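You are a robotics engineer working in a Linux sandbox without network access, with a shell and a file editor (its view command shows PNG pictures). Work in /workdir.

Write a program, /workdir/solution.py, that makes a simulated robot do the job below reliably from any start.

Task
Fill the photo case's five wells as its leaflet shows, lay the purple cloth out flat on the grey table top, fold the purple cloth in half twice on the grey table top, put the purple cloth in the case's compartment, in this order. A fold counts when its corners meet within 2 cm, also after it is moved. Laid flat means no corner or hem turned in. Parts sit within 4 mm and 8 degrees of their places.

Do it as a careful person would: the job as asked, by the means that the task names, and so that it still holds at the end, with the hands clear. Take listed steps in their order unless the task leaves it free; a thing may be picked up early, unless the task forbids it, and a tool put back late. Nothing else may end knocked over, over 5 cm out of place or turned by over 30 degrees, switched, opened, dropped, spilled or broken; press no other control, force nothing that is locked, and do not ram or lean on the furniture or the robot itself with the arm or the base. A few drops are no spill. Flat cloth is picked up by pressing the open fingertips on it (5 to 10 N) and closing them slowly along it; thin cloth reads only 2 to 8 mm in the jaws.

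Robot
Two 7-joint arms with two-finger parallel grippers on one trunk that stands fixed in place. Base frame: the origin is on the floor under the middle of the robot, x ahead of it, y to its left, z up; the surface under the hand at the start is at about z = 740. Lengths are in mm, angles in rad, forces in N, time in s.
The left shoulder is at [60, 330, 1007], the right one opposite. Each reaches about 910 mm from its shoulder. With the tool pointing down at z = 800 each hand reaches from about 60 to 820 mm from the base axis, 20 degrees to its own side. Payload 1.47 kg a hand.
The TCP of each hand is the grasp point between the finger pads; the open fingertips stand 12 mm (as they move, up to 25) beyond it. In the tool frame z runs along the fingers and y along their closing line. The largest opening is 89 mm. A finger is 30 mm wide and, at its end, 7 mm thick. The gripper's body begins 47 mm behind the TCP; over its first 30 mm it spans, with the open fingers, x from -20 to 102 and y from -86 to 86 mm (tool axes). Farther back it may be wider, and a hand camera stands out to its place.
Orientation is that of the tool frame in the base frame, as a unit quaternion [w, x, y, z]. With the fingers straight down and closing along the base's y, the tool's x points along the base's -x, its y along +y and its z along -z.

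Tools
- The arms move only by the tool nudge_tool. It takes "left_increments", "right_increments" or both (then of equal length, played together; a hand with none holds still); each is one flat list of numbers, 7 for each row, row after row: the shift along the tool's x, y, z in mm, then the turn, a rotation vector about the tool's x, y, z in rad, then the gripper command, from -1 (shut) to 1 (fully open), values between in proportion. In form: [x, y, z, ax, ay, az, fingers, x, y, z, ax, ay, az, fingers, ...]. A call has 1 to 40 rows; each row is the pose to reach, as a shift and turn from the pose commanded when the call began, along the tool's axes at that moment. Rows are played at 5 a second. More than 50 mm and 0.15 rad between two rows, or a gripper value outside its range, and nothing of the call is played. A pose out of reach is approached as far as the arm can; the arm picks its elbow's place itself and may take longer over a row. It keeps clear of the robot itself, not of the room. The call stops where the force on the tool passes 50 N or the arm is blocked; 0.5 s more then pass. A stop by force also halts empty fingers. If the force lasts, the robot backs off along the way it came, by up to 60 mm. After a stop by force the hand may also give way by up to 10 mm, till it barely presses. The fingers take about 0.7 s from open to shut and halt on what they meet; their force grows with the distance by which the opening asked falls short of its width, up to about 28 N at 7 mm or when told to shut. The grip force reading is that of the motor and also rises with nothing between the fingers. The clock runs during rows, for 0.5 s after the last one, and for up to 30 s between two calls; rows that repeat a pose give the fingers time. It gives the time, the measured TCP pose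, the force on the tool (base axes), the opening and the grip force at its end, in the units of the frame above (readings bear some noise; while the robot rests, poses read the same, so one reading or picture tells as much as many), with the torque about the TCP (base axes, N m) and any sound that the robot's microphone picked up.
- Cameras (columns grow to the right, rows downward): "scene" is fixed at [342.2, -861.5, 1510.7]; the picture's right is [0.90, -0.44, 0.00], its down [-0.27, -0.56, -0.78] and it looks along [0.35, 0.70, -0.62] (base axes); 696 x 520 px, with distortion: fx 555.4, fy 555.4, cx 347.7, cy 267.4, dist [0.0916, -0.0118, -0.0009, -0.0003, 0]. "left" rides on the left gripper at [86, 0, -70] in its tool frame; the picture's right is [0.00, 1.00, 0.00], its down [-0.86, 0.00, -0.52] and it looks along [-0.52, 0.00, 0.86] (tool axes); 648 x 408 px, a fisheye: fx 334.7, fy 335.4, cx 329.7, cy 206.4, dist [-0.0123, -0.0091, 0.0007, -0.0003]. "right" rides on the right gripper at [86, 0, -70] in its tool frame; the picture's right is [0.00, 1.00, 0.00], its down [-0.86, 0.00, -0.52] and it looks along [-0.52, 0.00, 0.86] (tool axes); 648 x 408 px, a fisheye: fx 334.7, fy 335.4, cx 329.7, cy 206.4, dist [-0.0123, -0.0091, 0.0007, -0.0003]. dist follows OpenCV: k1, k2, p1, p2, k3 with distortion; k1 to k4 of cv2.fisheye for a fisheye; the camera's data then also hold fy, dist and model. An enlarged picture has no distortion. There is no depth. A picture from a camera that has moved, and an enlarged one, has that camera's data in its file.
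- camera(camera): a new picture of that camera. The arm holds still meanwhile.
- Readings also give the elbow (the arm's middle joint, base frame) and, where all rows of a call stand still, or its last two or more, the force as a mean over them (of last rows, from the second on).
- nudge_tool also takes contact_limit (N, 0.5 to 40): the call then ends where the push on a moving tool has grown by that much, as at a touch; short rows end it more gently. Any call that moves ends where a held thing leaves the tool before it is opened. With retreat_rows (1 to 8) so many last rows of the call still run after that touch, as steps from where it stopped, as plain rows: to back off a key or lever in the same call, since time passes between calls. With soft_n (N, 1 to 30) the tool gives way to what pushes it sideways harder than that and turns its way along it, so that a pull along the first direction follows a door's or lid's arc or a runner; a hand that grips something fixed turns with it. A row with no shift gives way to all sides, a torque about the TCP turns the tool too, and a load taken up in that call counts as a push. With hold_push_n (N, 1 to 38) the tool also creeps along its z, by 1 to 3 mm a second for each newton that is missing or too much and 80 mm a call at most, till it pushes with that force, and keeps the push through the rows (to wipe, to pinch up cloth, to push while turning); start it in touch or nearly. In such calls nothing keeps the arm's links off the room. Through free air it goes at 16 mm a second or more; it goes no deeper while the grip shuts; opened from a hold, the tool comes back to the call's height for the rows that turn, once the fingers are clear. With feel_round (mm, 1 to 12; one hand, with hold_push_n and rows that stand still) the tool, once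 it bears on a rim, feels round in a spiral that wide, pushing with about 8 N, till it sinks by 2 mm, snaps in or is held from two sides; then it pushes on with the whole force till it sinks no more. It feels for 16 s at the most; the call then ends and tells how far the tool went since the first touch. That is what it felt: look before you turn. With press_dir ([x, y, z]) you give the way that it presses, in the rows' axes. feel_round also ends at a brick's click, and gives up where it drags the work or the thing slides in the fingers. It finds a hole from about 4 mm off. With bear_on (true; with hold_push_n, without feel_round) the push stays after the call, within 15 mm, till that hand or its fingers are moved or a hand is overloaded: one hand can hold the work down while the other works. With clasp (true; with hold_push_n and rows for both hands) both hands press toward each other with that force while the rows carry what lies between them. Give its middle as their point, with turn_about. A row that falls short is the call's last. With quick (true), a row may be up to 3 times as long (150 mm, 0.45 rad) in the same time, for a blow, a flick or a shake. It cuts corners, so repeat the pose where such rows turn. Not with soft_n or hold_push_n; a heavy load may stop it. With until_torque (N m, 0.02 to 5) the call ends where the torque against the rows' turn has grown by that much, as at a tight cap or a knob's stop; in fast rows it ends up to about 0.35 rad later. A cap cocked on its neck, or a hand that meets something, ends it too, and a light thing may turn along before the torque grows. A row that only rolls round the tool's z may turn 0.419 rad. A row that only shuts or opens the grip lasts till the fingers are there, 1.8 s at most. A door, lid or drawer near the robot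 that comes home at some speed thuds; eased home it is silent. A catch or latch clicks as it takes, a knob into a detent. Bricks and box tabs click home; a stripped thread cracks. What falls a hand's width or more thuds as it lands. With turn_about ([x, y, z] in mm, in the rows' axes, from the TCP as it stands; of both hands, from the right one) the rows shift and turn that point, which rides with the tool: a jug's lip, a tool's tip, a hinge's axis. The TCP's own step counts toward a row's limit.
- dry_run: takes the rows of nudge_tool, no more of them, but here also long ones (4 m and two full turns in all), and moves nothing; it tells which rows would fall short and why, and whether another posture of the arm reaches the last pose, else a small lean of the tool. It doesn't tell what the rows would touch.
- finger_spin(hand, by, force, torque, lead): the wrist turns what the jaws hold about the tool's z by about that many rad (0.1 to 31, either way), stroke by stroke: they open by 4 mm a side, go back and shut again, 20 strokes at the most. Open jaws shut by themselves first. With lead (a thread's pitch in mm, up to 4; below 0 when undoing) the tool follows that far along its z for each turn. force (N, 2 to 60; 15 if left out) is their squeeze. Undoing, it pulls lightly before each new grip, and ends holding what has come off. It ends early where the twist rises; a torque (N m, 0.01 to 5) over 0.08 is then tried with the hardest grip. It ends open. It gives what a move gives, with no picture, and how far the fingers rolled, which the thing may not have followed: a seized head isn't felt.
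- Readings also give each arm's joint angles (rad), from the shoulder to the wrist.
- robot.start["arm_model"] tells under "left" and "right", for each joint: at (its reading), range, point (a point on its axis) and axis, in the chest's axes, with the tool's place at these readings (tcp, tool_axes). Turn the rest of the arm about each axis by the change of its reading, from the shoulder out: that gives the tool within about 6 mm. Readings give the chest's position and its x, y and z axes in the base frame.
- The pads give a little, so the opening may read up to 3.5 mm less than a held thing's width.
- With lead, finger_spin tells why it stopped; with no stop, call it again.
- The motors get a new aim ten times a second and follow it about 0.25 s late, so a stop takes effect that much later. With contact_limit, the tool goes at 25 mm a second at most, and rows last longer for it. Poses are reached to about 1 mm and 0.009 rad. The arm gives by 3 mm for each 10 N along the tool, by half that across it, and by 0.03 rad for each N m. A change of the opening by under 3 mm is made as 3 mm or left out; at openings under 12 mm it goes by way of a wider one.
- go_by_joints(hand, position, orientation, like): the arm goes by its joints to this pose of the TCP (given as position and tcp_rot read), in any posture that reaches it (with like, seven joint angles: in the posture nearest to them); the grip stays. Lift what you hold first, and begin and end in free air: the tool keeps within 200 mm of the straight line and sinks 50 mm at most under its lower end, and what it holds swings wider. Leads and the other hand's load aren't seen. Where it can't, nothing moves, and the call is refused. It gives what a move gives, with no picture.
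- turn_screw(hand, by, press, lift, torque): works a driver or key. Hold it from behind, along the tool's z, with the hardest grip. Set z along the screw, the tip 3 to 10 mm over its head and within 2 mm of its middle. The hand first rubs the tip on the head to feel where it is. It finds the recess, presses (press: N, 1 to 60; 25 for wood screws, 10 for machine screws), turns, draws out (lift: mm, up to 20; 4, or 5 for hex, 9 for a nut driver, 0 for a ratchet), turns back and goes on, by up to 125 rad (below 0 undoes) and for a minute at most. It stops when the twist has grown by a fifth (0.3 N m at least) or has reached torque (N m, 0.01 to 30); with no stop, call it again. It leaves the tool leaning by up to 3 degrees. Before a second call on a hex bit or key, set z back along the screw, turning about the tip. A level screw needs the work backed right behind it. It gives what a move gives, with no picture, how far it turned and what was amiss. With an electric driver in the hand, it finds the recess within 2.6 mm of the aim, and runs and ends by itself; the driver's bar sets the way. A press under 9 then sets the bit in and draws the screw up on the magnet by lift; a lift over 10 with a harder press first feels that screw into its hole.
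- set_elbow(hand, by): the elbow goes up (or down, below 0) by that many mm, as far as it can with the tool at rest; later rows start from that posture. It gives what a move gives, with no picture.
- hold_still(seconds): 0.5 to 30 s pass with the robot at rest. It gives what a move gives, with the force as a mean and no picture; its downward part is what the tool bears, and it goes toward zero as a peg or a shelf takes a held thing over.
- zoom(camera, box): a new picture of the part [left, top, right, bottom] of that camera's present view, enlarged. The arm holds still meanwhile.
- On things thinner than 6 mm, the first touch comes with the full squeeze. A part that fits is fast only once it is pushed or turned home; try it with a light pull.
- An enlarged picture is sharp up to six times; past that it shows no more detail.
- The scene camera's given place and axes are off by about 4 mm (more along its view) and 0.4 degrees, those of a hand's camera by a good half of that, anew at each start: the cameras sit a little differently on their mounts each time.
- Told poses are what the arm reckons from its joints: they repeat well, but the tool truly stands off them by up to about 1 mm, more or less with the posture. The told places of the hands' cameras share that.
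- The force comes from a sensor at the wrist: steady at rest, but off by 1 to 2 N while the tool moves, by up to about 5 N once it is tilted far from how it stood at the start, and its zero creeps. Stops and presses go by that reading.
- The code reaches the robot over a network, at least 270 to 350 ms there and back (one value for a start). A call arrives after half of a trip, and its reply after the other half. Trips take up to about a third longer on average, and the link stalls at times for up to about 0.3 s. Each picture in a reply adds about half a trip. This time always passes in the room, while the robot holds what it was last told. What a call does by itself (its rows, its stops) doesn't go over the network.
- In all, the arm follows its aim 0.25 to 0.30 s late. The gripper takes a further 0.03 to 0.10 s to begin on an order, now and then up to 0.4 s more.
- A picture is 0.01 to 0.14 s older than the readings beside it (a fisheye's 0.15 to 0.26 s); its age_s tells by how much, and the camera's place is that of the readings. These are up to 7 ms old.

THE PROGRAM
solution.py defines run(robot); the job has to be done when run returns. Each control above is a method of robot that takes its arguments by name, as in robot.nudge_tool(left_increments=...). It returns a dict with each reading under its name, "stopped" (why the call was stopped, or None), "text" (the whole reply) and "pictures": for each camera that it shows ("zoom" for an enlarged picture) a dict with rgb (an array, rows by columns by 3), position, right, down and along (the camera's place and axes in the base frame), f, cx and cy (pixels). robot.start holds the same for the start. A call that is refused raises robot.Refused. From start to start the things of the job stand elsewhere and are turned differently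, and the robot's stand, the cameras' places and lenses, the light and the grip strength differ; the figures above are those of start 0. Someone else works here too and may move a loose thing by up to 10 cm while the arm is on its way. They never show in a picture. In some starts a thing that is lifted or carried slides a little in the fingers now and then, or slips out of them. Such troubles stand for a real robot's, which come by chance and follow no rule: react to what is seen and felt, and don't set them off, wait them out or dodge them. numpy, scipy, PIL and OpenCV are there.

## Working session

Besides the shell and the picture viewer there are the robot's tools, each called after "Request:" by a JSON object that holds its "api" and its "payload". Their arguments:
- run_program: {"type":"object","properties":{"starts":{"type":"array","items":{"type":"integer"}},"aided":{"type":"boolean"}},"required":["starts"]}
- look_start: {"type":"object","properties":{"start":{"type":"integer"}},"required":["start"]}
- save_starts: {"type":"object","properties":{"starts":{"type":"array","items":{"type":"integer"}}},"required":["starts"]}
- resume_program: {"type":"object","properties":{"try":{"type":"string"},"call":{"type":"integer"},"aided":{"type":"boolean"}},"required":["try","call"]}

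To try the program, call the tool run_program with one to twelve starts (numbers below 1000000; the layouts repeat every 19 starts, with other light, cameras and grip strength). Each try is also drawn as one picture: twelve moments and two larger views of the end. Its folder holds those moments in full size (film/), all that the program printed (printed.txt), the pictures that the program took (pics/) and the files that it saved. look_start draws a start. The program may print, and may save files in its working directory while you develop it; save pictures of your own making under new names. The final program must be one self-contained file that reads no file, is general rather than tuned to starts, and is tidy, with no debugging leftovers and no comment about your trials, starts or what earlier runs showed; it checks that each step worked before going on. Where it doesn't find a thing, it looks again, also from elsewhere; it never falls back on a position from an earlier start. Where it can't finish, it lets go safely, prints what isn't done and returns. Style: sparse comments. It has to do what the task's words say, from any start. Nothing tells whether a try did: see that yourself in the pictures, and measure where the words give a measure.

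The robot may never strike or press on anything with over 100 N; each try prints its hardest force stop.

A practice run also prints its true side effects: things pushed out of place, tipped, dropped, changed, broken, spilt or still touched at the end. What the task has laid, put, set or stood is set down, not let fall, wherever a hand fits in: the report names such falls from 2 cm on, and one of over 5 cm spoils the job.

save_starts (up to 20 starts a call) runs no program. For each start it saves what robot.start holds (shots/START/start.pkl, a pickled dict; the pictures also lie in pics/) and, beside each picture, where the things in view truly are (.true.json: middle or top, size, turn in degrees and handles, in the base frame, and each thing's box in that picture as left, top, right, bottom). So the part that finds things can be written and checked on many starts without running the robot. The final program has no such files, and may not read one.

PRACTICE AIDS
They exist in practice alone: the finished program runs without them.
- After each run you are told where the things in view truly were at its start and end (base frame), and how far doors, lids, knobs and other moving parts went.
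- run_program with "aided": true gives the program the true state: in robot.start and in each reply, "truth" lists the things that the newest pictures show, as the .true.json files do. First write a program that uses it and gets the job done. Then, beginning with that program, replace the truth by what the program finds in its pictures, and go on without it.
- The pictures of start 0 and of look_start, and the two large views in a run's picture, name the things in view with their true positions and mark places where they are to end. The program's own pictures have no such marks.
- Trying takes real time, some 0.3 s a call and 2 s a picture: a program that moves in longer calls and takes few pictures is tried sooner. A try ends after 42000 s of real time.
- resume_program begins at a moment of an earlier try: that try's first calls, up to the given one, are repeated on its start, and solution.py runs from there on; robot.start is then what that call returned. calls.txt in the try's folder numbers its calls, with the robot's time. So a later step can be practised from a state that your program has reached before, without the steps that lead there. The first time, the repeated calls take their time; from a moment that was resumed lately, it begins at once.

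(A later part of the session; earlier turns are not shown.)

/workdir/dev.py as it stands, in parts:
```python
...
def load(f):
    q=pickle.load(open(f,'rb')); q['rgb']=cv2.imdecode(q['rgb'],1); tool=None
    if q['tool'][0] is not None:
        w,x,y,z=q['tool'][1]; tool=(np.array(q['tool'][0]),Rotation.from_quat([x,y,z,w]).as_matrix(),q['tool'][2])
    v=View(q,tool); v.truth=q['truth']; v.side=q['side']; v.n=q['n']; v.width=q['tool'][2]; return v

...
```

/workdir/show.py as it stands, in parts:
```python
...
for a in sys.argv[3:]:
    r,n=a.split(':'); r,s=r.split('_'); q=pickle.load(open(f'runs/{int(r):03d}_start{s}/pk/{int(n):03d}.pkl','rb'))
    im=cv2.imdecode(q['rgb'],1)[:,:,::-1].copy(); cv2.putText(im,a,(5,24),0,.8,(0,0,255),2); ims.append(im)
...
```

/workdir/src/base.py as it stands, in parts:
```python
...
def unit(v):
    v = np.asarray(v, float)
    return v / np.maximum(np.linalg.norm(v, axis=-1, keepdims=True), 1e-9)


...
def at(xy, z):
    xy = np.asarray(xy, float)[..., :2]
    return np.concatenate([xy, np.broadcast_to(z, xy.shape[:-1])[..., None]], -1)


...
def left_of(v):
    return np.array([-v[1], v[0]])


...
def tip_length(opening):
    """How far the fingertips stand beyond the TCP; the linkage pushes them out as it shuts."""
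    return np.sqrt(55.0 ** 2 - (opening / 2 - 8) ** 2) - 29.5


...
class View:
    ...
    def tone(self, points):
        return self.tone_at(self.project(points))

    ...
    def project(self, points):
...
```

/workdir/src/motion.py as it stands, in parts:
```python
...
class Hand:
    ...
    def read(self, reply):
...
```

View /workdir/v/a.png

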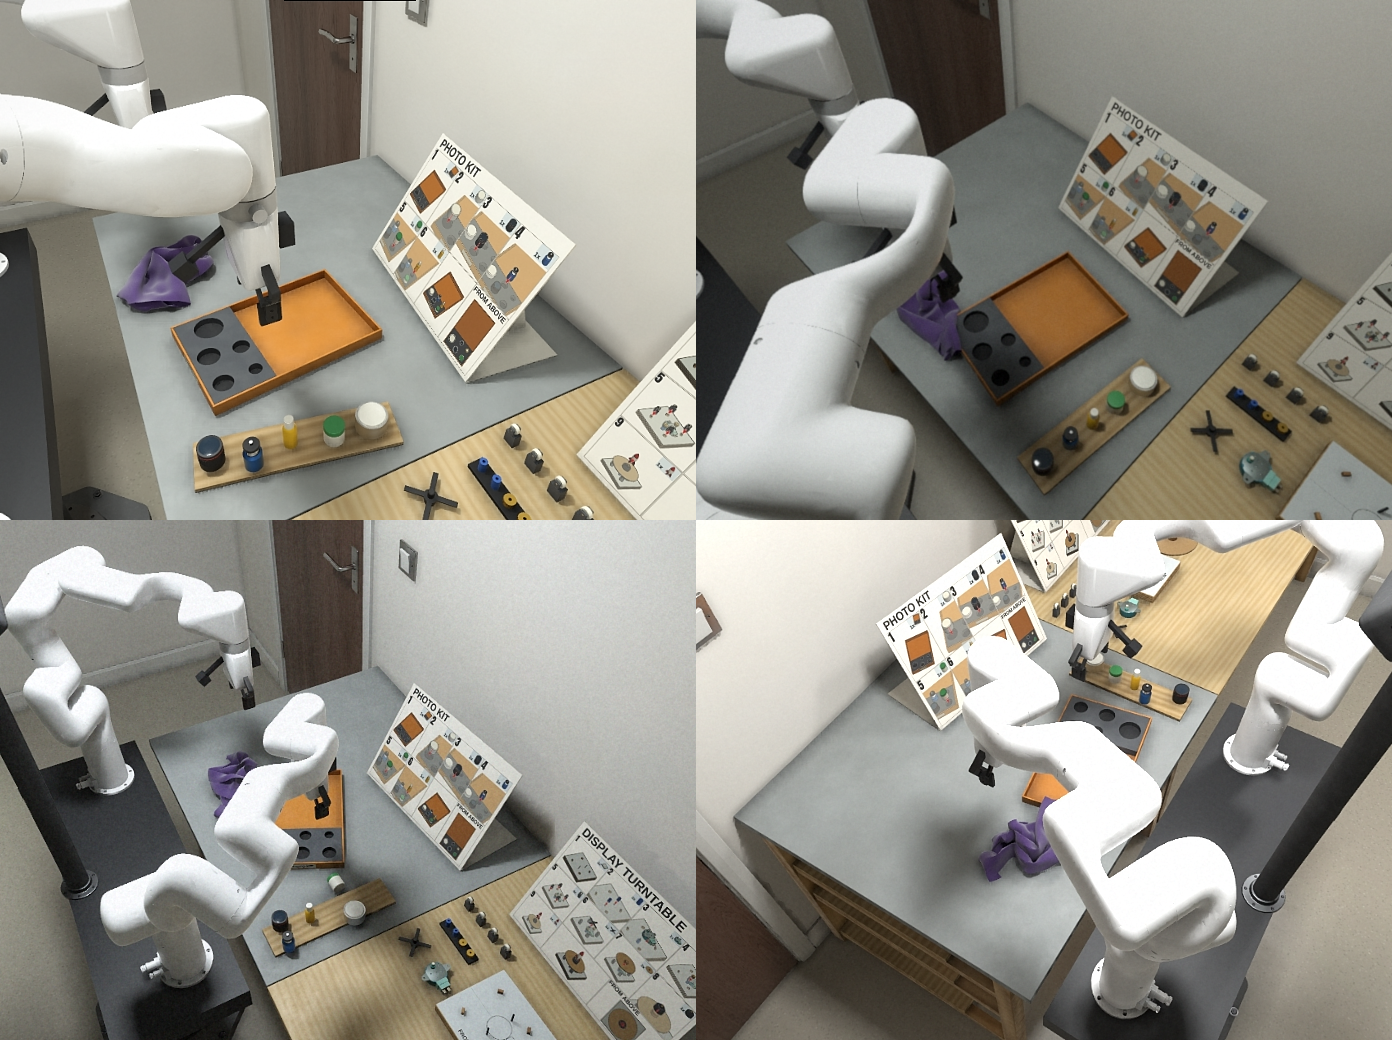

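```bash
cd /workdir && python3 - <<'E'
exec(open('dev.py').read())
ims=[]
for r,n in (('054_start110',2),('054_start109',111),('054_start119',2),('054_start110',62)):
    v=load(f'runs/{r}/pk/{n:03d}.pkl'); print(r,v.origin.round())
    xs=np.arange(330,30,-1.); ys=np.arange(520,-120,-1.)
    P=at(np.dstack(np.meshgrid(xs,ys,indexing='ij')),740)
    im=cv2.remap(v.rgb[:,:,::-1].copy(),np.float32(v.project(P)),None,cv2.INTER_LINEAR); im=np.uint8(255*(im/255)**0.5)
    for x in (100,150,200,250): cv2.line(im,(0,330-x),(30,330-x),(0,0,255),1); cv2.putText(im,str(x),(32,334-x),0,.4,(0,0,255))
    ims.append(im)
cv2.imwrite('v/a.png',np.vstack([np.hstack(ims[:2]),np.hstack(ims[2:])]))
E
```

```text
054_start110 [ 479.  219. 1329.]
054_start109 [ 428.  172. 1240.]
054_start119 [ 479.  219. 1329.]
054_start110 [ 430.  218. 1241.]
```

View /workdir/v/a.png

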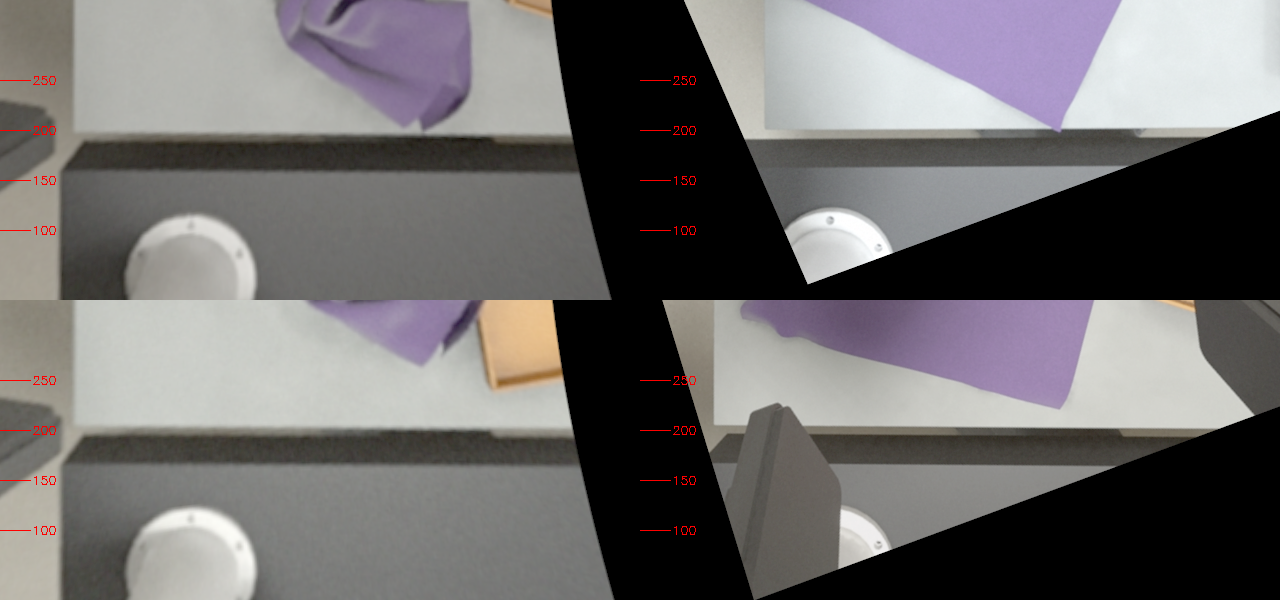

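```bash
cd /workdir && cat > v/hang.py <<'E'
import re,glob,sys,numpy as np
for d in sorted(sum((glob.glob('runs/'+g) for g in sys.argv[1].split(',')),[])):
    T=open(d+'/log.txt').read().split('\n'); out=[]; cur=None
    for i,l in enumerate(T):
        if l.startswith('  neat'): cur=[l.split()[1][0]]; hang=None
        if l.startswith('PHASE'): cur=None
        if cur and l.startswith('  span'): cur.append('%d'%float(l.split()[1]))
        if cur and (l.startswith('  span') or l.startswith('  w ') and hang is None):
            c=T[i+1]; hang=np.array(eval(c[8:c.index(']]')+2]))
        if cur and l.startswith('survey') and hang is not None:
            c=T[i+1]; C=np.array(eval(c[8:c.index(']]')+2])); D=eval(c[c.index(' d ')+3:]); low=np.argsort(hang[:,2])[:2]
            out.append(' '.join(cur)+' low '+' '.join(f'c{k}:{hang[k,2]-741}' for k in low)+f' -> {float(l.split("]")[1].split()[0]):.0f} {D[4]},{D[5]}'); cur=None
    print(d[5:].replace('_start','_'),' | '.join(out[:7]))
E
python3 v/hang.py '054*,053*'
```

```text
053_100 s 194 low c1:79 c2:108 -> 51 354,255 | s 377 low c2:148 c0:209 -> 47 271,405 | s 224 low c1:15 c0:95 -> 66 338,364 | s 312 low c2:78 c1:145 -> 69 329,396 | s 309 low c2:86 c1:132 -> 69 302,392 | s 288 low c0:6 c3:45 -> 97 475,452 | O low c0:19 c3:36 -> 97 460,468
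053_102 s 230 low c1:127 c2:208 -> 48 351,275 | s 328 low c0:84 c2:248 -> 50 286,271 | s 292 low c0:82 c2:292 -> 49 348,269 | s 352 low c1:94 c3:160 -> 49 415,132 | s 291 low c0:20 c3:56 -> 92 472,446 | s low c1:13 c2:33 -> 96 474,461 | s 309 low c0:22 c3:35 -> 91 467,442
053_86 s 157 low c1:106 c2:148 -> 41 243,259 | s 320 low c3:125 c1:241 -> 46 361,161 | s 168 low c1:7 c2:82 -> 87 319,364 | O 269 low c0:63 c3:90 -> 77 405,342 | s 280 low c1:58 c0:65 -> 82 438,368 | s 254 low c0:30 c3:54 -> 93 419,412 | s 305 low c2:15 c1:18 -> 100 484,454
053_87 s 320 low c1:118 c3:217 -> 59 446,197 | s 307 low c0:21 c3:22 -> 97 490,453 | s 334 low c3:103 c1:179 -> 60 414,163 | s 259 low c0:24 c1:46 -> 93 450,419 | s 283 low c3:11 c2:34 -> 87 450,383 | s low c0:17 c1:24 -> 99 477,434 | O 279 low c3:8 c2:11 -> 99 480,445
053_88 s 287 low c1:73 c2:147 -> 59 411,301 | s 299 low c3:14 c0:15 -> 99 488,458 | s low c1:22 c0:28 -> 99 486,462 | s low c3:14 c2:18 -> 101 486,474 | s low c0:11 c1:20 -> 100 489,477 | s 281 low c3:108 c0:192 -> 44 316,156 | s 297 low c2:54 c0:169 -> 59 255,266
053_89 s 275 low c2:166 c1:195 -> 35 418,167 | s 292 low c0:11 c3:22 -> 97 486,462 | s low c2:9 c1:12 -> 100 488,470 | s 228 low c2:131 c1:160 -> 49 377,225 | s 175 low c0:0 c1:13 -> 83 407,320 | s low c3:14 c0:18 -> 100 477,472 | s 293 low c0:50 c1:111 -> 64 268,333
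053_90 s 426 low c1:179 c3:237 -> 34 431,46 | s 236 low c0:44 c1:115 -> 56 329,332 | s 250 low c3:14 c2:14 -> 94 410,470 | s low c3:15 c0:27 -> 100 483,476 | s 303 low c0:105 c1:110 -> 71 401,354 | s 304 low c3:11 c2:14 -> 101 484,474 | s 244 low c0:135 c2:255 -> 33 265,245
053_91 s 313 low c1:157 c3:246 -> 31 405,181 | s 248 low c0:147 c1:328 -> 33 404,186 | s 288 low c0:87 c2:266 -> 23 202,158 | s 351 low c1:252 c3:266 -> 27 388,146 | s 251 low c2:24 c1:130 -> 68 393,328 | s 294 low c0:21 c1:33 -> 97 462,470 | s low c0:16 c1:33 -> 96 465,468
053_92 s 317 low c1:176 c3:205 -> 38 372,137 | s 229 low c2:51 c1:196 -> 55 386,236 | s 272 low c1:8 c0:10 -> 99 484,437 | s low c2:10 c3:17 -> 101 490,476 | s 347 low c3:80 c2:171 -> 58 391,178 | s 314 low c0:83 c2:214 -> 22 181,114 | s 193 low c0:98 c2:207 -> 43 136,134
053_93 s 221 low c3:84 c2:177 -> 44 285,197 | s 367 low c0:94 c2:279 -> 43 148,295 | s 224 low c1:19 c2:106 -> 74 403,267 | s 292 low c2:17 c3:29 -> 97 469,467 | s low c1:10 c0:16 -> 102 483,479 | s 408 low c3:98 c1:165 -> 60 468,83 | s 289 low c2:24 c1:32 -> 97 466,452
053_95 s 160 low c1:56 c0:191 -> 47 243,218 | s 320 low c1:140 c3:221 -> 55 383,195 | s 337 low c0:49 c3:232 -> 59 299,267 | s 193 low c2:8 c1:16 -> 85 470,326 | s 201 low c2:-7 c1:16 -> 82 431,334 | s 324 low c1:57 c0:92 -> 84 449,338 | s 315 low c1:60 c0:98 -> 83 452,339
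053_98 s 182 low c0:36 c1:72 -> 13 134,48 | s 230 low c0:114 c2:187 -> 43 188,199 | s 321 low c1:70 c2:226 -> 44 257,196 | s 225 low c2:49 c3:83 -> 76 411,323 | s 251 low c1:45 c0:76 -> 89 474,343 | s 258 low c1:53 c0:65 -> 83 466,331 | s 300 low c3:40 c0:146 -> 65 317,305
054_104 s 234 low c3:87 c2:103 -> 66 403,311 | s 239 low c0:0 c1:62 -> 88 460,407 | s low c2:15 c3:22 -> 100 484,465 | s 311 low c1:99 c0:310 -> 58 315,304 | s 319 low c1:78 c2:321 -> 52 321,276 | s 373 low c2:73 c3:196 -> 63 251,364 | s 224 low c0:1 c1:42 -> 93 450,368
054_106 s 189 low c3:106 c2:112 -> 60 366,281 | s 168 low c1:12 c0:21 -> 88 414,445 | O low c3:11 c2:24 -> 90 452,427 | O low c1:27 c0:40 -> 87 429,343 | O 249 low c1:0 c2:14 -> 90 475,416 | O 255 low c3:9 c0:21 -> 98 480,470 | s 301 low c2:13 c1:17 -> 95 482,470
054_107 s 274 low c2:83 c3:100 -> 76 432,334 | s 260 low c0:14 c1:19 -> 99 481,472 | s low c3:4 c2:15 -> 100 478,478 | s low c3:13 c0:16 -> 101 481,475 | s 337 low c0:86 c3:321 -> 48 142,359 | s 307 low c0:165 c1:166 -> 52 301,372 | s 304 low c0:324 c2:327 -> 51 306,369
054_108 s 215 low c3:72 c2:108 -> 61 313,326 | s 198 low c0:35 c1:35 -> 87 407,432 | O 281 low c3:14 c2:17 -> 89 441,440 | s low c1:23 c0:30 -> 88 443,396 | s 298 low c2:29 c3:32 -> 94 476,462 | s low c1:21 c0:30 -> 90 440,430 | s low c2:25 c3:37 -> 96 476,463
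054_109 s 284 low c3:88 c2:105 -> 70 440,332 | s 289 low c1:27 c0:57 -> 93 459,439 | O low c3:17 c0:30 -> 99 480,462 | s 301 low c0:319 c3:319 -> 49 347,334 | s 301 low c0:150 c3:167 -> 50 330,343 | s 296 low c1:72 c3:320 -> 57 332,332 | s 346 low c0:87 c3:154 -> 59 340,418
054_110 s 163 low c3:94 c2:104 -> 55 351,304 | s 199 low c2:33 c1:38 -> 74 398,372 | s 274 low c0:18 c1:27 -> 100 477,446 | O 280 low c2:14 c3:33 -> 91 425,438 | s low c0:17 c1:48 -> 101 476,463 | s 292 low c0:85 c1:318 -> 49 172,313 | s 317 low c1:170 c0:174 -> 47 299,316
054_111 s 236 low c3:91 c2:115 -> 58 354,363 | s 217 low c0:20 c1:47 -> 83 418,377 | s 293 low c0:13 c1:49 -> 98 475,399 | O low c0:13 c1:18 -> 93 448,430 | s 300 low c1:62 c2:318 -> 54 330,274 | s 324 low c1:29 c2:37 -> 102 483,467 | O low c3:1 c0:11 -> 103 483,465
054_112 s 222 low c3:72 c2:117 -> 67 301,323 | s 258 low c1:25 c2:46 -> 92 437,417 | O low c0:15 c3:35 -> 103 482,437 | s 314 low c1:54 c2:318 -> 42 344,227 | s 278 low c1:146 c2:247 -> 41 228,276 | s 304 low c0:74 c3:290 -> 68 364,380 | s 314 low c1:15 c2:51 -> 90 447,430
054_114 s 125 low c3:94 c2:105 -> 41 251,304 | s 279 low c2:12 c1:32 -> 100 477,434 | s 276 low c3:14 c0:21 -> 101 477,459 | O low c2:11 c1:29 -> 102 474,437 | s 299 low c2:105 c1:319 -> 46 152,313 | s 303 low c2:166 c1:183 -> 47 319,339 | s 306 low c1:313 c2:321 -> 48 322,342
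054_116 s 174 low c3:109 c2:109 -> 57 303,352 | s 182 low c2:32 c1:77 -> 68 358,387 | s 312 low c1:13 c0:18 -> 101 484,476 | s 308 low c1:91 c0:321 -> 53 339,184 | s 282 low c0:148 c3:184 -> 47 345,278 | s 310 low c1:81 c0:318 -> 55 340,225 | s 106 low c0:-1 c3:15 -> 75 442,243
054_119 s 213 low c3:122 c2:162 -> 52 263,333 | s 235 low c1:16 c0:50 -> 92 393,452 | O low c2:12 c3:19 -> 100 470,469 | s 298 low c1:8 c2:18 -> 100 475,467 | s low c2:11 c3:35 -> 100 479,469
054_121 s 221 low c3:94 c2:121 -> 62 379,303 | s 251 low c2:20 c1:34 -> 83 444,381 | s 277 low c0:16 c1:24 -> 97 485,421 | O 277 low c2:11 c3:16 -> 90 452,406 | s 270 low c2:28 c1:42 -> 90 449,438 | O 266 low c3:11 c0:17 -> 91 434,433 | s low c2:16 c1:41 -> 90 429,424
```

```bash
cd /workdir
sed -n 1,40p src/roomsee.py; cat > v/notch.py <<'E'
exec(open('dev.py').read())
ims=[]
for a in sys.argv[1:]:
    r,n=a.split(':'); r,s=r.split('_'); v=load(f'runs/{int(r):03d}_start{s}/pk/{int(n):03d}.pkl'); pos,rot,w=v.tool
    tip=pos+tip_length(20)*rot[:,2]; out=unit(rot[:2,0]); U,V=np.arange(60,-40,-.5),np.arange(-60,60,.5)
    P=at(tip[:2]+U[:,None,None]*out+V[None,:,None]*left_of(out),741)
    im=cv2.remap(v.rgb[:,:,::-1].copy(),np.float32(v.project(P)),None,cv2.INTER_LINEAR); im=np.uint8(255*(im/255)**0.55)
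    t=v.tone(P); m=np.uint8(255*np.nan_to_num(np.clip((t[...,0]*.5-t[...,1])/0.6,0,1)))
    cv2.putText(im,a[3:]+f' h{tip[2]-740:.0f}',(2,12),0,.45,(0,0,255),1); ims.append(np.vstack([im,cv2.merge([m]*3)]))
while len(ims)%8: ims.append(ims[0]*0)
cv2.imwrite('v/a.png',np.vstack([np.hstack(ims[i:i+8]) for i in range(0,len(ims),8)]))
E
python3 v/notch.py $(for p in 104:97 104:272 104:294 106:185 106:336 109:144 110:155 110:285 111:160 111:190 111:220 111:355 112:121 112:275 114:136 116:95 116:291 116:336 119:127 119:157 119:188 119:297 119:331 121:314; do echo 54_$p; done)
```

```text
# ---------------------------------------------------------------- colours and edges

def near(value, middle, half_width):
    return ramp(np.abs(value - middle), 1.5 * half_width, 0.5 * half_width)


COLOURS = {
    "orange": lambda rg, gb, light: ramp(rg + gb, 0.58, 0.7) * ramp(rg, 0.08, 0.16),
    "wood": lambda rg, gb, light: near(rg, 0.17, 0.08) * near(gb, 0.29, 0.13),
    "foam": lambda rg, gb, light: near(rg, 0, 0.08) * near(gb, -0.05, 0.08) * ramp(light, -0.15, -0.4),
    "purple": lambda rg, gb, light: ramp(gb, -0.12, -0.28) * ramp(rg, 0.02, 0.1),
    "sheen": lambda rg, gb, light: ramp(rg - gb, 0.13, 0.23) * ramp(rg, 0.01, 0.05) * ramp(gb, -0.03, -0.08),
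    "lined": lambda *tone: np.maximum(COLOURS["orange"](*tone), 0.65 * COLOURS["purple"](*tone)),
    "green": lambda rg, gb, light: ramp(rg, -0.15, -0.35) * ramp(gb, 0.08, 0.22),
    "yellow": lambda rg, gb, light: ramp(gb - 2.2 * rg, -0.02, 0.15) * ramp(gb, 0.25, 0.5) * ramp(rg, -0.1, 0),
    "blue": lambda rg, gb, light: ramp(rg + gb, -0.06, -0.3) * ramp(rg, 0.0, -0.08),
    "black": lambda rg, gb, light: ramp(light, -0.45, -0.8) * ramp(rg - gb, 0.45, 0.3),
    "white": lambda rg, gb, light: near(rg, 0.02, 0.08) * near(gb, 0.03, 0.12) * ramp(light, -0.5, 0.4),
    "cream": lambda rg, gb, light: near(rg, 0.04, 0.09) * near(gb, 0.08, 0.12) * ramp(light, -0.7, -0.1),
}


def likeness(tone, colour):
    """From 0 to 1; a half where the picture shows nothing."""
    return np.nan_to_num(COLOURS[colour](*np.moveaxis(tone, -1, 0)), nan=0.5)


def find_edges(view, points, outward, reach, contrast):
    """Pixels of the best edge within `reach` mm of each point, its normal in mm per pixel, and its sharpness."""
    pixels = view.project(points)
    tangent = view.project(points + outward) - pixels
    scale = view.focal[0] / np.linalg.norm(points - view.origin, axis=1)
    normals = unit(tangent)
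    steps = np.linspace(-1, 1, 31)
    offsets = np.maximum(reach * scale, 3)[:, None] * steps
    probes = pixels[:, None] + normals[:, None] * offsets[..., None]
    gap = normals[:, None] * np.maximum(offsets[:, -1] / 12, 1.2)[:, None, None]
    strength = np.nan_to_num(contrast(view.tone_at(probes - gap) - view.tone_at(probes + gap))) * (1 - 0.5 * steps ** 2)
```

View /workdir/v/a.png

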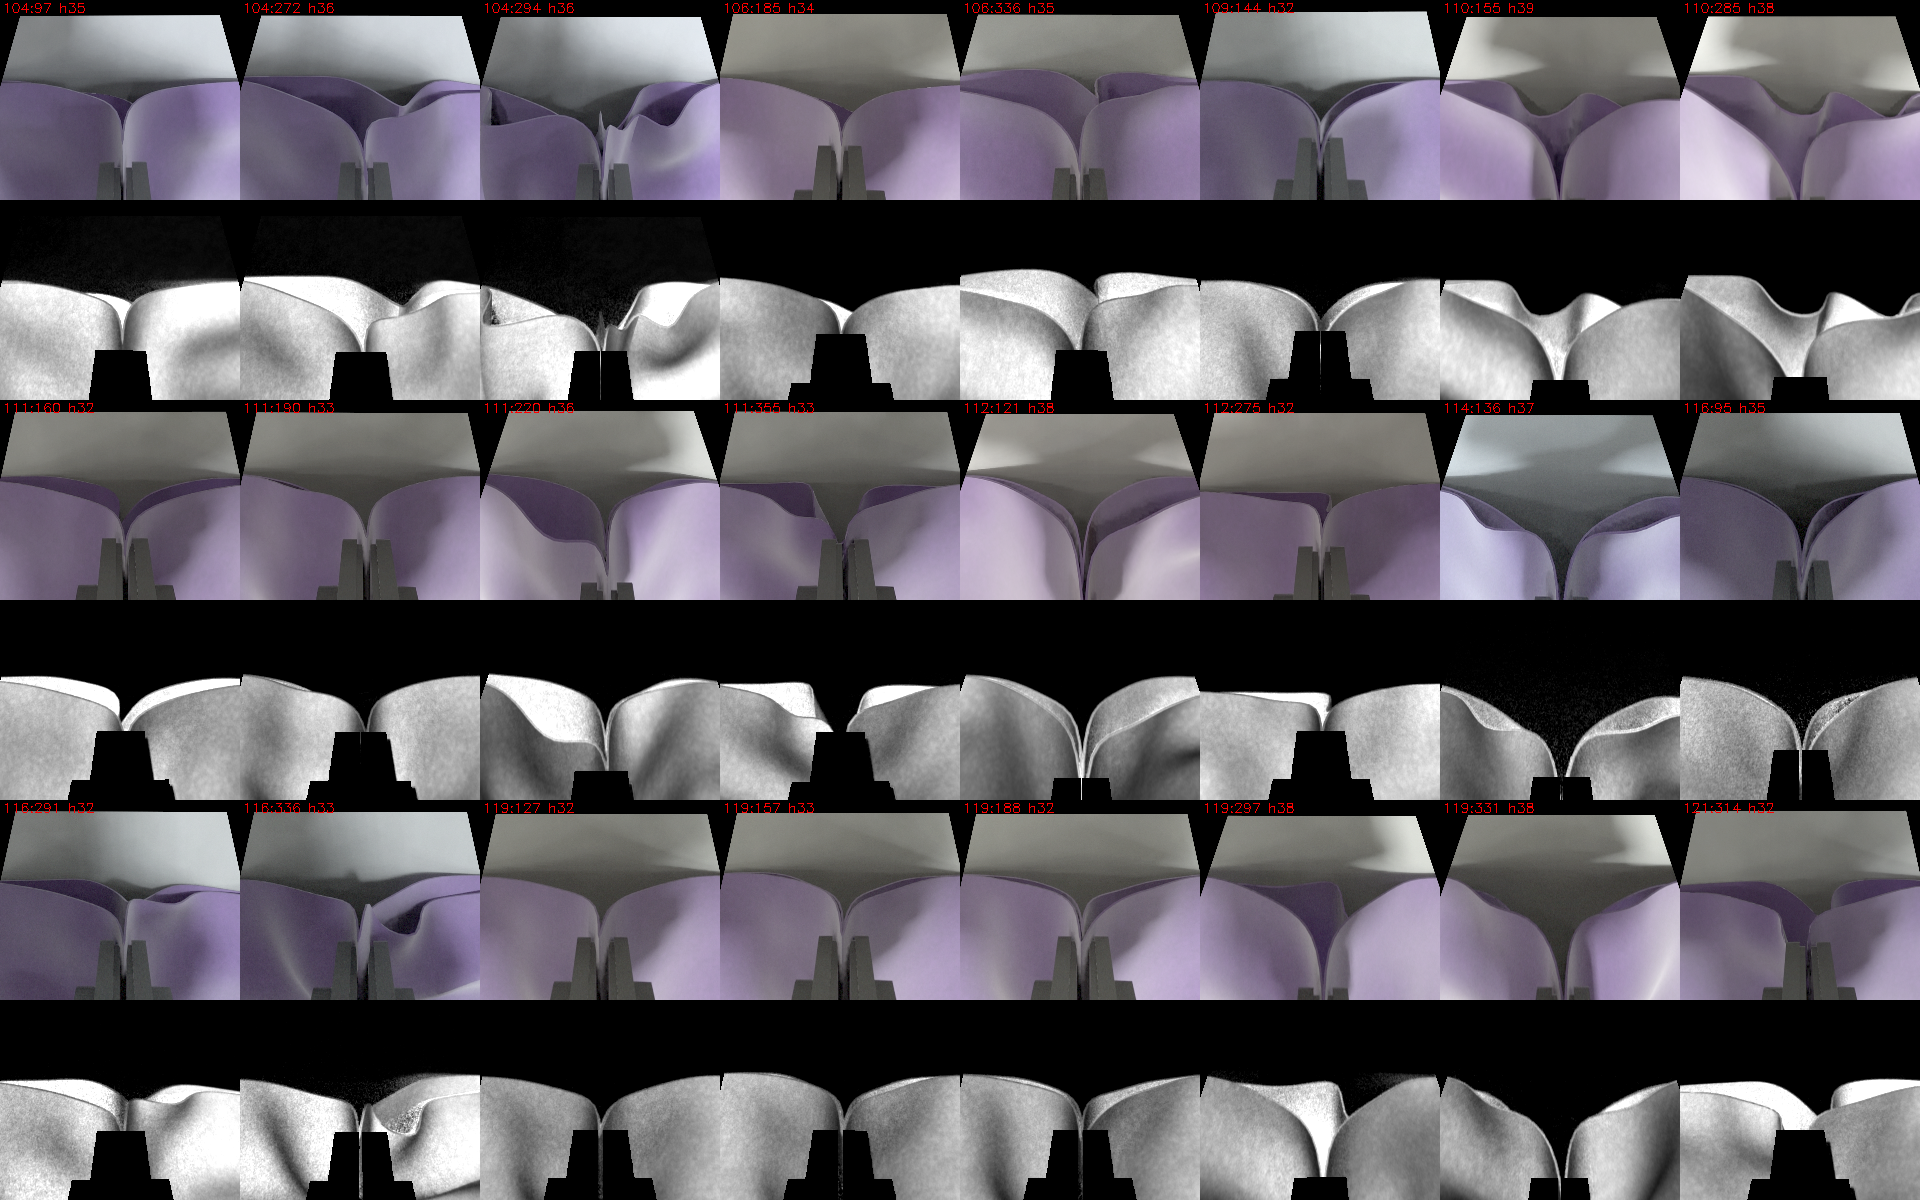

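```bash
cd /workdir && for d in runs/054*; do echo $d | cut -c10-; awk '/PHASE/{exit} /^  way/{w=$0} /^  neat/{print $2, w}' $d/log.txt | sed -E "s/ \[\[.*//; s/\.0//g; s/'//g; s/, /,/g; s/  way//" | head -4; done; cat fake.py
```

```text
start104
same  7.1 [(r,[458,3],121),(l,[413,106],-59)] 24 -> [695,100] 0
same  11 [(l,[441,103],-77),(r,[520,-114],-234)] -160 -> [275,115] 165
same  2.8 [(r,[498,-59],-107),(l,[596,216],70)] -20 -> [650,30] 345
start106
same  8.4 [(r,[501,138],107),(l,[485,252],-73)] 8 -> [695,190] 0
same  13.2 [(l,[393,156],-70),(r,[458,7],-233)] -156 -> [305,190] 180
OVER  5.2 [(r,[503,13],238),(l,[649,259],241)] 149 -> [305,190] 180
OVER  5.6 [(r,[576,31],263),(l,[588,321],271)] 178 -> [305,190] 180
start107
same  7.2 [(r,[451,96],118),(l,[407,208],-62)] 21 -> [695,100] 0
same  6.3 [(l,[446,163],-267),(r,[462,-99],-83)] -177 -> [290,90] 180
same  2.4 [(r,[541,20],-105),(l,[622,308],-106)] -16 -> [635,75] 330
same  2.8 [(r,[308,77],-208),(l,[572,-62],-207)] -118 -> [575,10] 300
start108
same  8 [(r,[445,109],123),(l,[409,204],-57)] 21 -> [665,125] 345
same  10.7 [(l,[459,225],76),(r,[444,22],-264)] -184 -> [275,200] 165
OVER  4.5 [(r,[454,-2],234),(l,[592,235],243)] 150 -> [320,275] 150
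same  2 [(r,[477,-15],-123),(l,[634,236],-123)] -32 -> [605,85] 315
start109
same  8 [(r,[409,93],113),(l,[394,198],-67)] 8 -> [665,110] 345
same  10.4 [(l,[494,244],63),(r,[432,-25],269)] -193 -> [275,185] 165
OVER  3.6 [(r,[215,59],174),(l,[508,26],174)] 84 -> [320,225] 150
start110
same  7.5 [(r,[413,170],112),(l,[381,275],-68)] 17 -> [650,150] 345
same  14.8 [(l,[649,206],160),(r,[454,231],164)] 83 -> [290,245] 165
same  6.9 [(l,[250,190],-212),(r,[487,66],-25)] -118 -> [290,245] 165
OVER  3.4 [(r,[542,51],254),(l,[616,324],255)] 165 -> [290,245] 165
start111
same  10 [(r,[465,194],113),(l,[454,291],-67)] 7 -> [680,250] 0
same  10.2 [(r,[473,190],108),(l,[451,303],-72)] 11 -> [680,250] 0
same  8.5 [(l,[434,336],89),(r,[423,135],86)] -183 -> [290,250] 180
same  12.3 [(l,[331,380],260),(r,[281,170],242)] -193 -> [290,250] 180
start112
same  9.1 [(r,[523,120],123),(l,[469,222],-57)] 28 -> [650,220] 345
same  11.8 [(l,[700,288],183),(r,[443,304],208)] 86 -> [440,400] 105
OVER  4.3 [(r,[326,84],188),(l,[628,136],190)] 100 -> [320,305] 165
start114
same  7.8 [(r,[493,133],106),(l,[474,243],-74)] 10 -> [680,180] 345
same  14.4 [(l,[682,177],208),(r,[446,103],207)] -253 -> [485,375] 105
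same  5.2 [(r,[424,52],-166),(l,[685,114],-164)] -77 -> [680,180] 345
OVER  4.6 [(l,[477,433],254),(r,[402,141],257)] -15 -> [680,180] 345
start116
same  6.5 [(r,[443,-22],118),(l,[404,90],-62)] 19 -> [695,100] 0
same  12.6 [(l,[624,165],169),(r,[443,175],180)] 87 -> [440,315] 90
same  4.3 [(l,[296,311],-243),(r,[425,37],-63)] -155 -> [290,85] 180
start119
same  10.7 [(r,[423,149],103),(l,[418,266],-77)] 2 -> [680,265] 0
same  16.1 [(l,[485,310],-266),(r,[512,82],-249)] -173 -> [290,265] 180
OVER  6.8 [(r,[536,86],262),(l,[577,388],264)] 172 -> [290,265] 180
start121
same  10.2 [(r,[440,150],112),(l,[409,265],-68)] 15 -> [665,275] 0
same  17.7 [(l,[699,310],189),(r,[450,321],181)] 88 -> [290,270] 180
same  10.4 [(r,[259,143],-186),(l,[528,116],-185)] -96 -> [665,275] 0
OVER  10.2 [(l,[431,426],438),(r,[375,156],440)] -12 -> [665,275] 0
"""offline planner test with a fake robot and synthetic cloth"""
exec(open("/workdir/lay.py").read().split("if _"+"_name")[0])
import time
class Poly:
    """a view that shows a purple polygon"""
    def __init__(s,pts): s.p=np.array(pts,float)
    def tone(s,P):
        inside=Prism(s.p,0).gap(P)<0
        return np.where(inside[...,None],[0.3,-0.5,-0.5],[0,0,0])
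def setup(n):
    T=truth(n)
    class Api: start=pickle.load(open(f'/workdir/shots/{n}/start.pkl','rb'))
    b=Robot(Api); room=Room(b)
    room.table=Box(T['grey table top']['top'],0,797,920); c=T['orange photo case']
    room.case=Box(c['centre'],bearing(np.subtract(T["case's compartment"]['top'],c['centre'])),336,216,766)
    for k,t in T.items():
        if 'leaflet' in k: room.leaflet=Box(t['centre'],t['yaw'],*t['size'][:2],1010)
    for k,y in zip(KINDS,(-70,-35,0,35,70)): room.parts[k]=Part(k,at(room.case.point([-90,y]),752+k.height/2),UP)
    return b,room
class F(Folder):
    def pinch(s,grasp,route,shape=None,closing=0): s.got=(grasp,route); return False
    scoop=touch=pinch
def spy(f):
    old=f.planner.best_way
    def bw(*a,**k): f.way=old(*a,**k); return f.way
    f.planner.best_way=bw
def sil(box): return Silhouette(Poly(box.corners()),box.centre,742)
def heap(n):
    s=[s for s in pickle.load(open('v/set.pkl','rb')) if s['k']==0 and int(s['d'].split('start')[1])%19==n][-1]
    v=load(f"{s['d']}/pk/{s['n']:03d}.pkl"); first=[load(g) for g in sorted(glob.glob(s['d']+'/pk/*.pkl'))[:2]]; v.cast=colour_cast([g for g in first if g.side==v.side][0])
    print('  true',s['C'][[1,0],:2].round().tolist()); return Silhouette(v,s['c'],742)
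if __name__=='__main__':
  for n in map(int,sys.argv[1:]):
    b,room=setup(n); f=F(b,room); spy(f); print('== layout',n,'comp',room.compartment().centre.round(),round(room.case.yaw)); t=time.time()
    box=Box(truth(n)['purple cloth']['centre'],20,190,170)
    for i in range(2):
        if not f.spread(sil(box) if i else heap(n),0,False): print('NO SPREAD'); break
        box=Box(f.way[1]-150*heading(f.way[2]),f.way[2],340,340)
    for sg in (1,-1):
        if not f.square_up(Silhouette(Poly(box.corners()+sg*8*np.outer([1,1,-1,-1],box.axes[0])),box.centre,742)): print('NO SQUARE')
    if not f.fold(sil(box),True): print('NO FOLD1'); continue
    box=Box(f.way[1]-70*heading(f.way[2]),f.way[2],168,340)
    f.ahead=f.way[2]
    if not f.smooth_strip(sil(box)): print('NO SMOOTH')
    if not f.fold(sil(box),False): print('NO FOLD2'); continue
    box=Box(f.way[1]-70*heading(f.way[2]),f.way[2],165,168); f.ahead=f.way[2]
    b.rearrange=lambda g:0; room.look_for_case=lambda:0
    if not f.stow(sil(box)): print('NO STOW')
    print('  %.1fs'%(time.time()-t))
```

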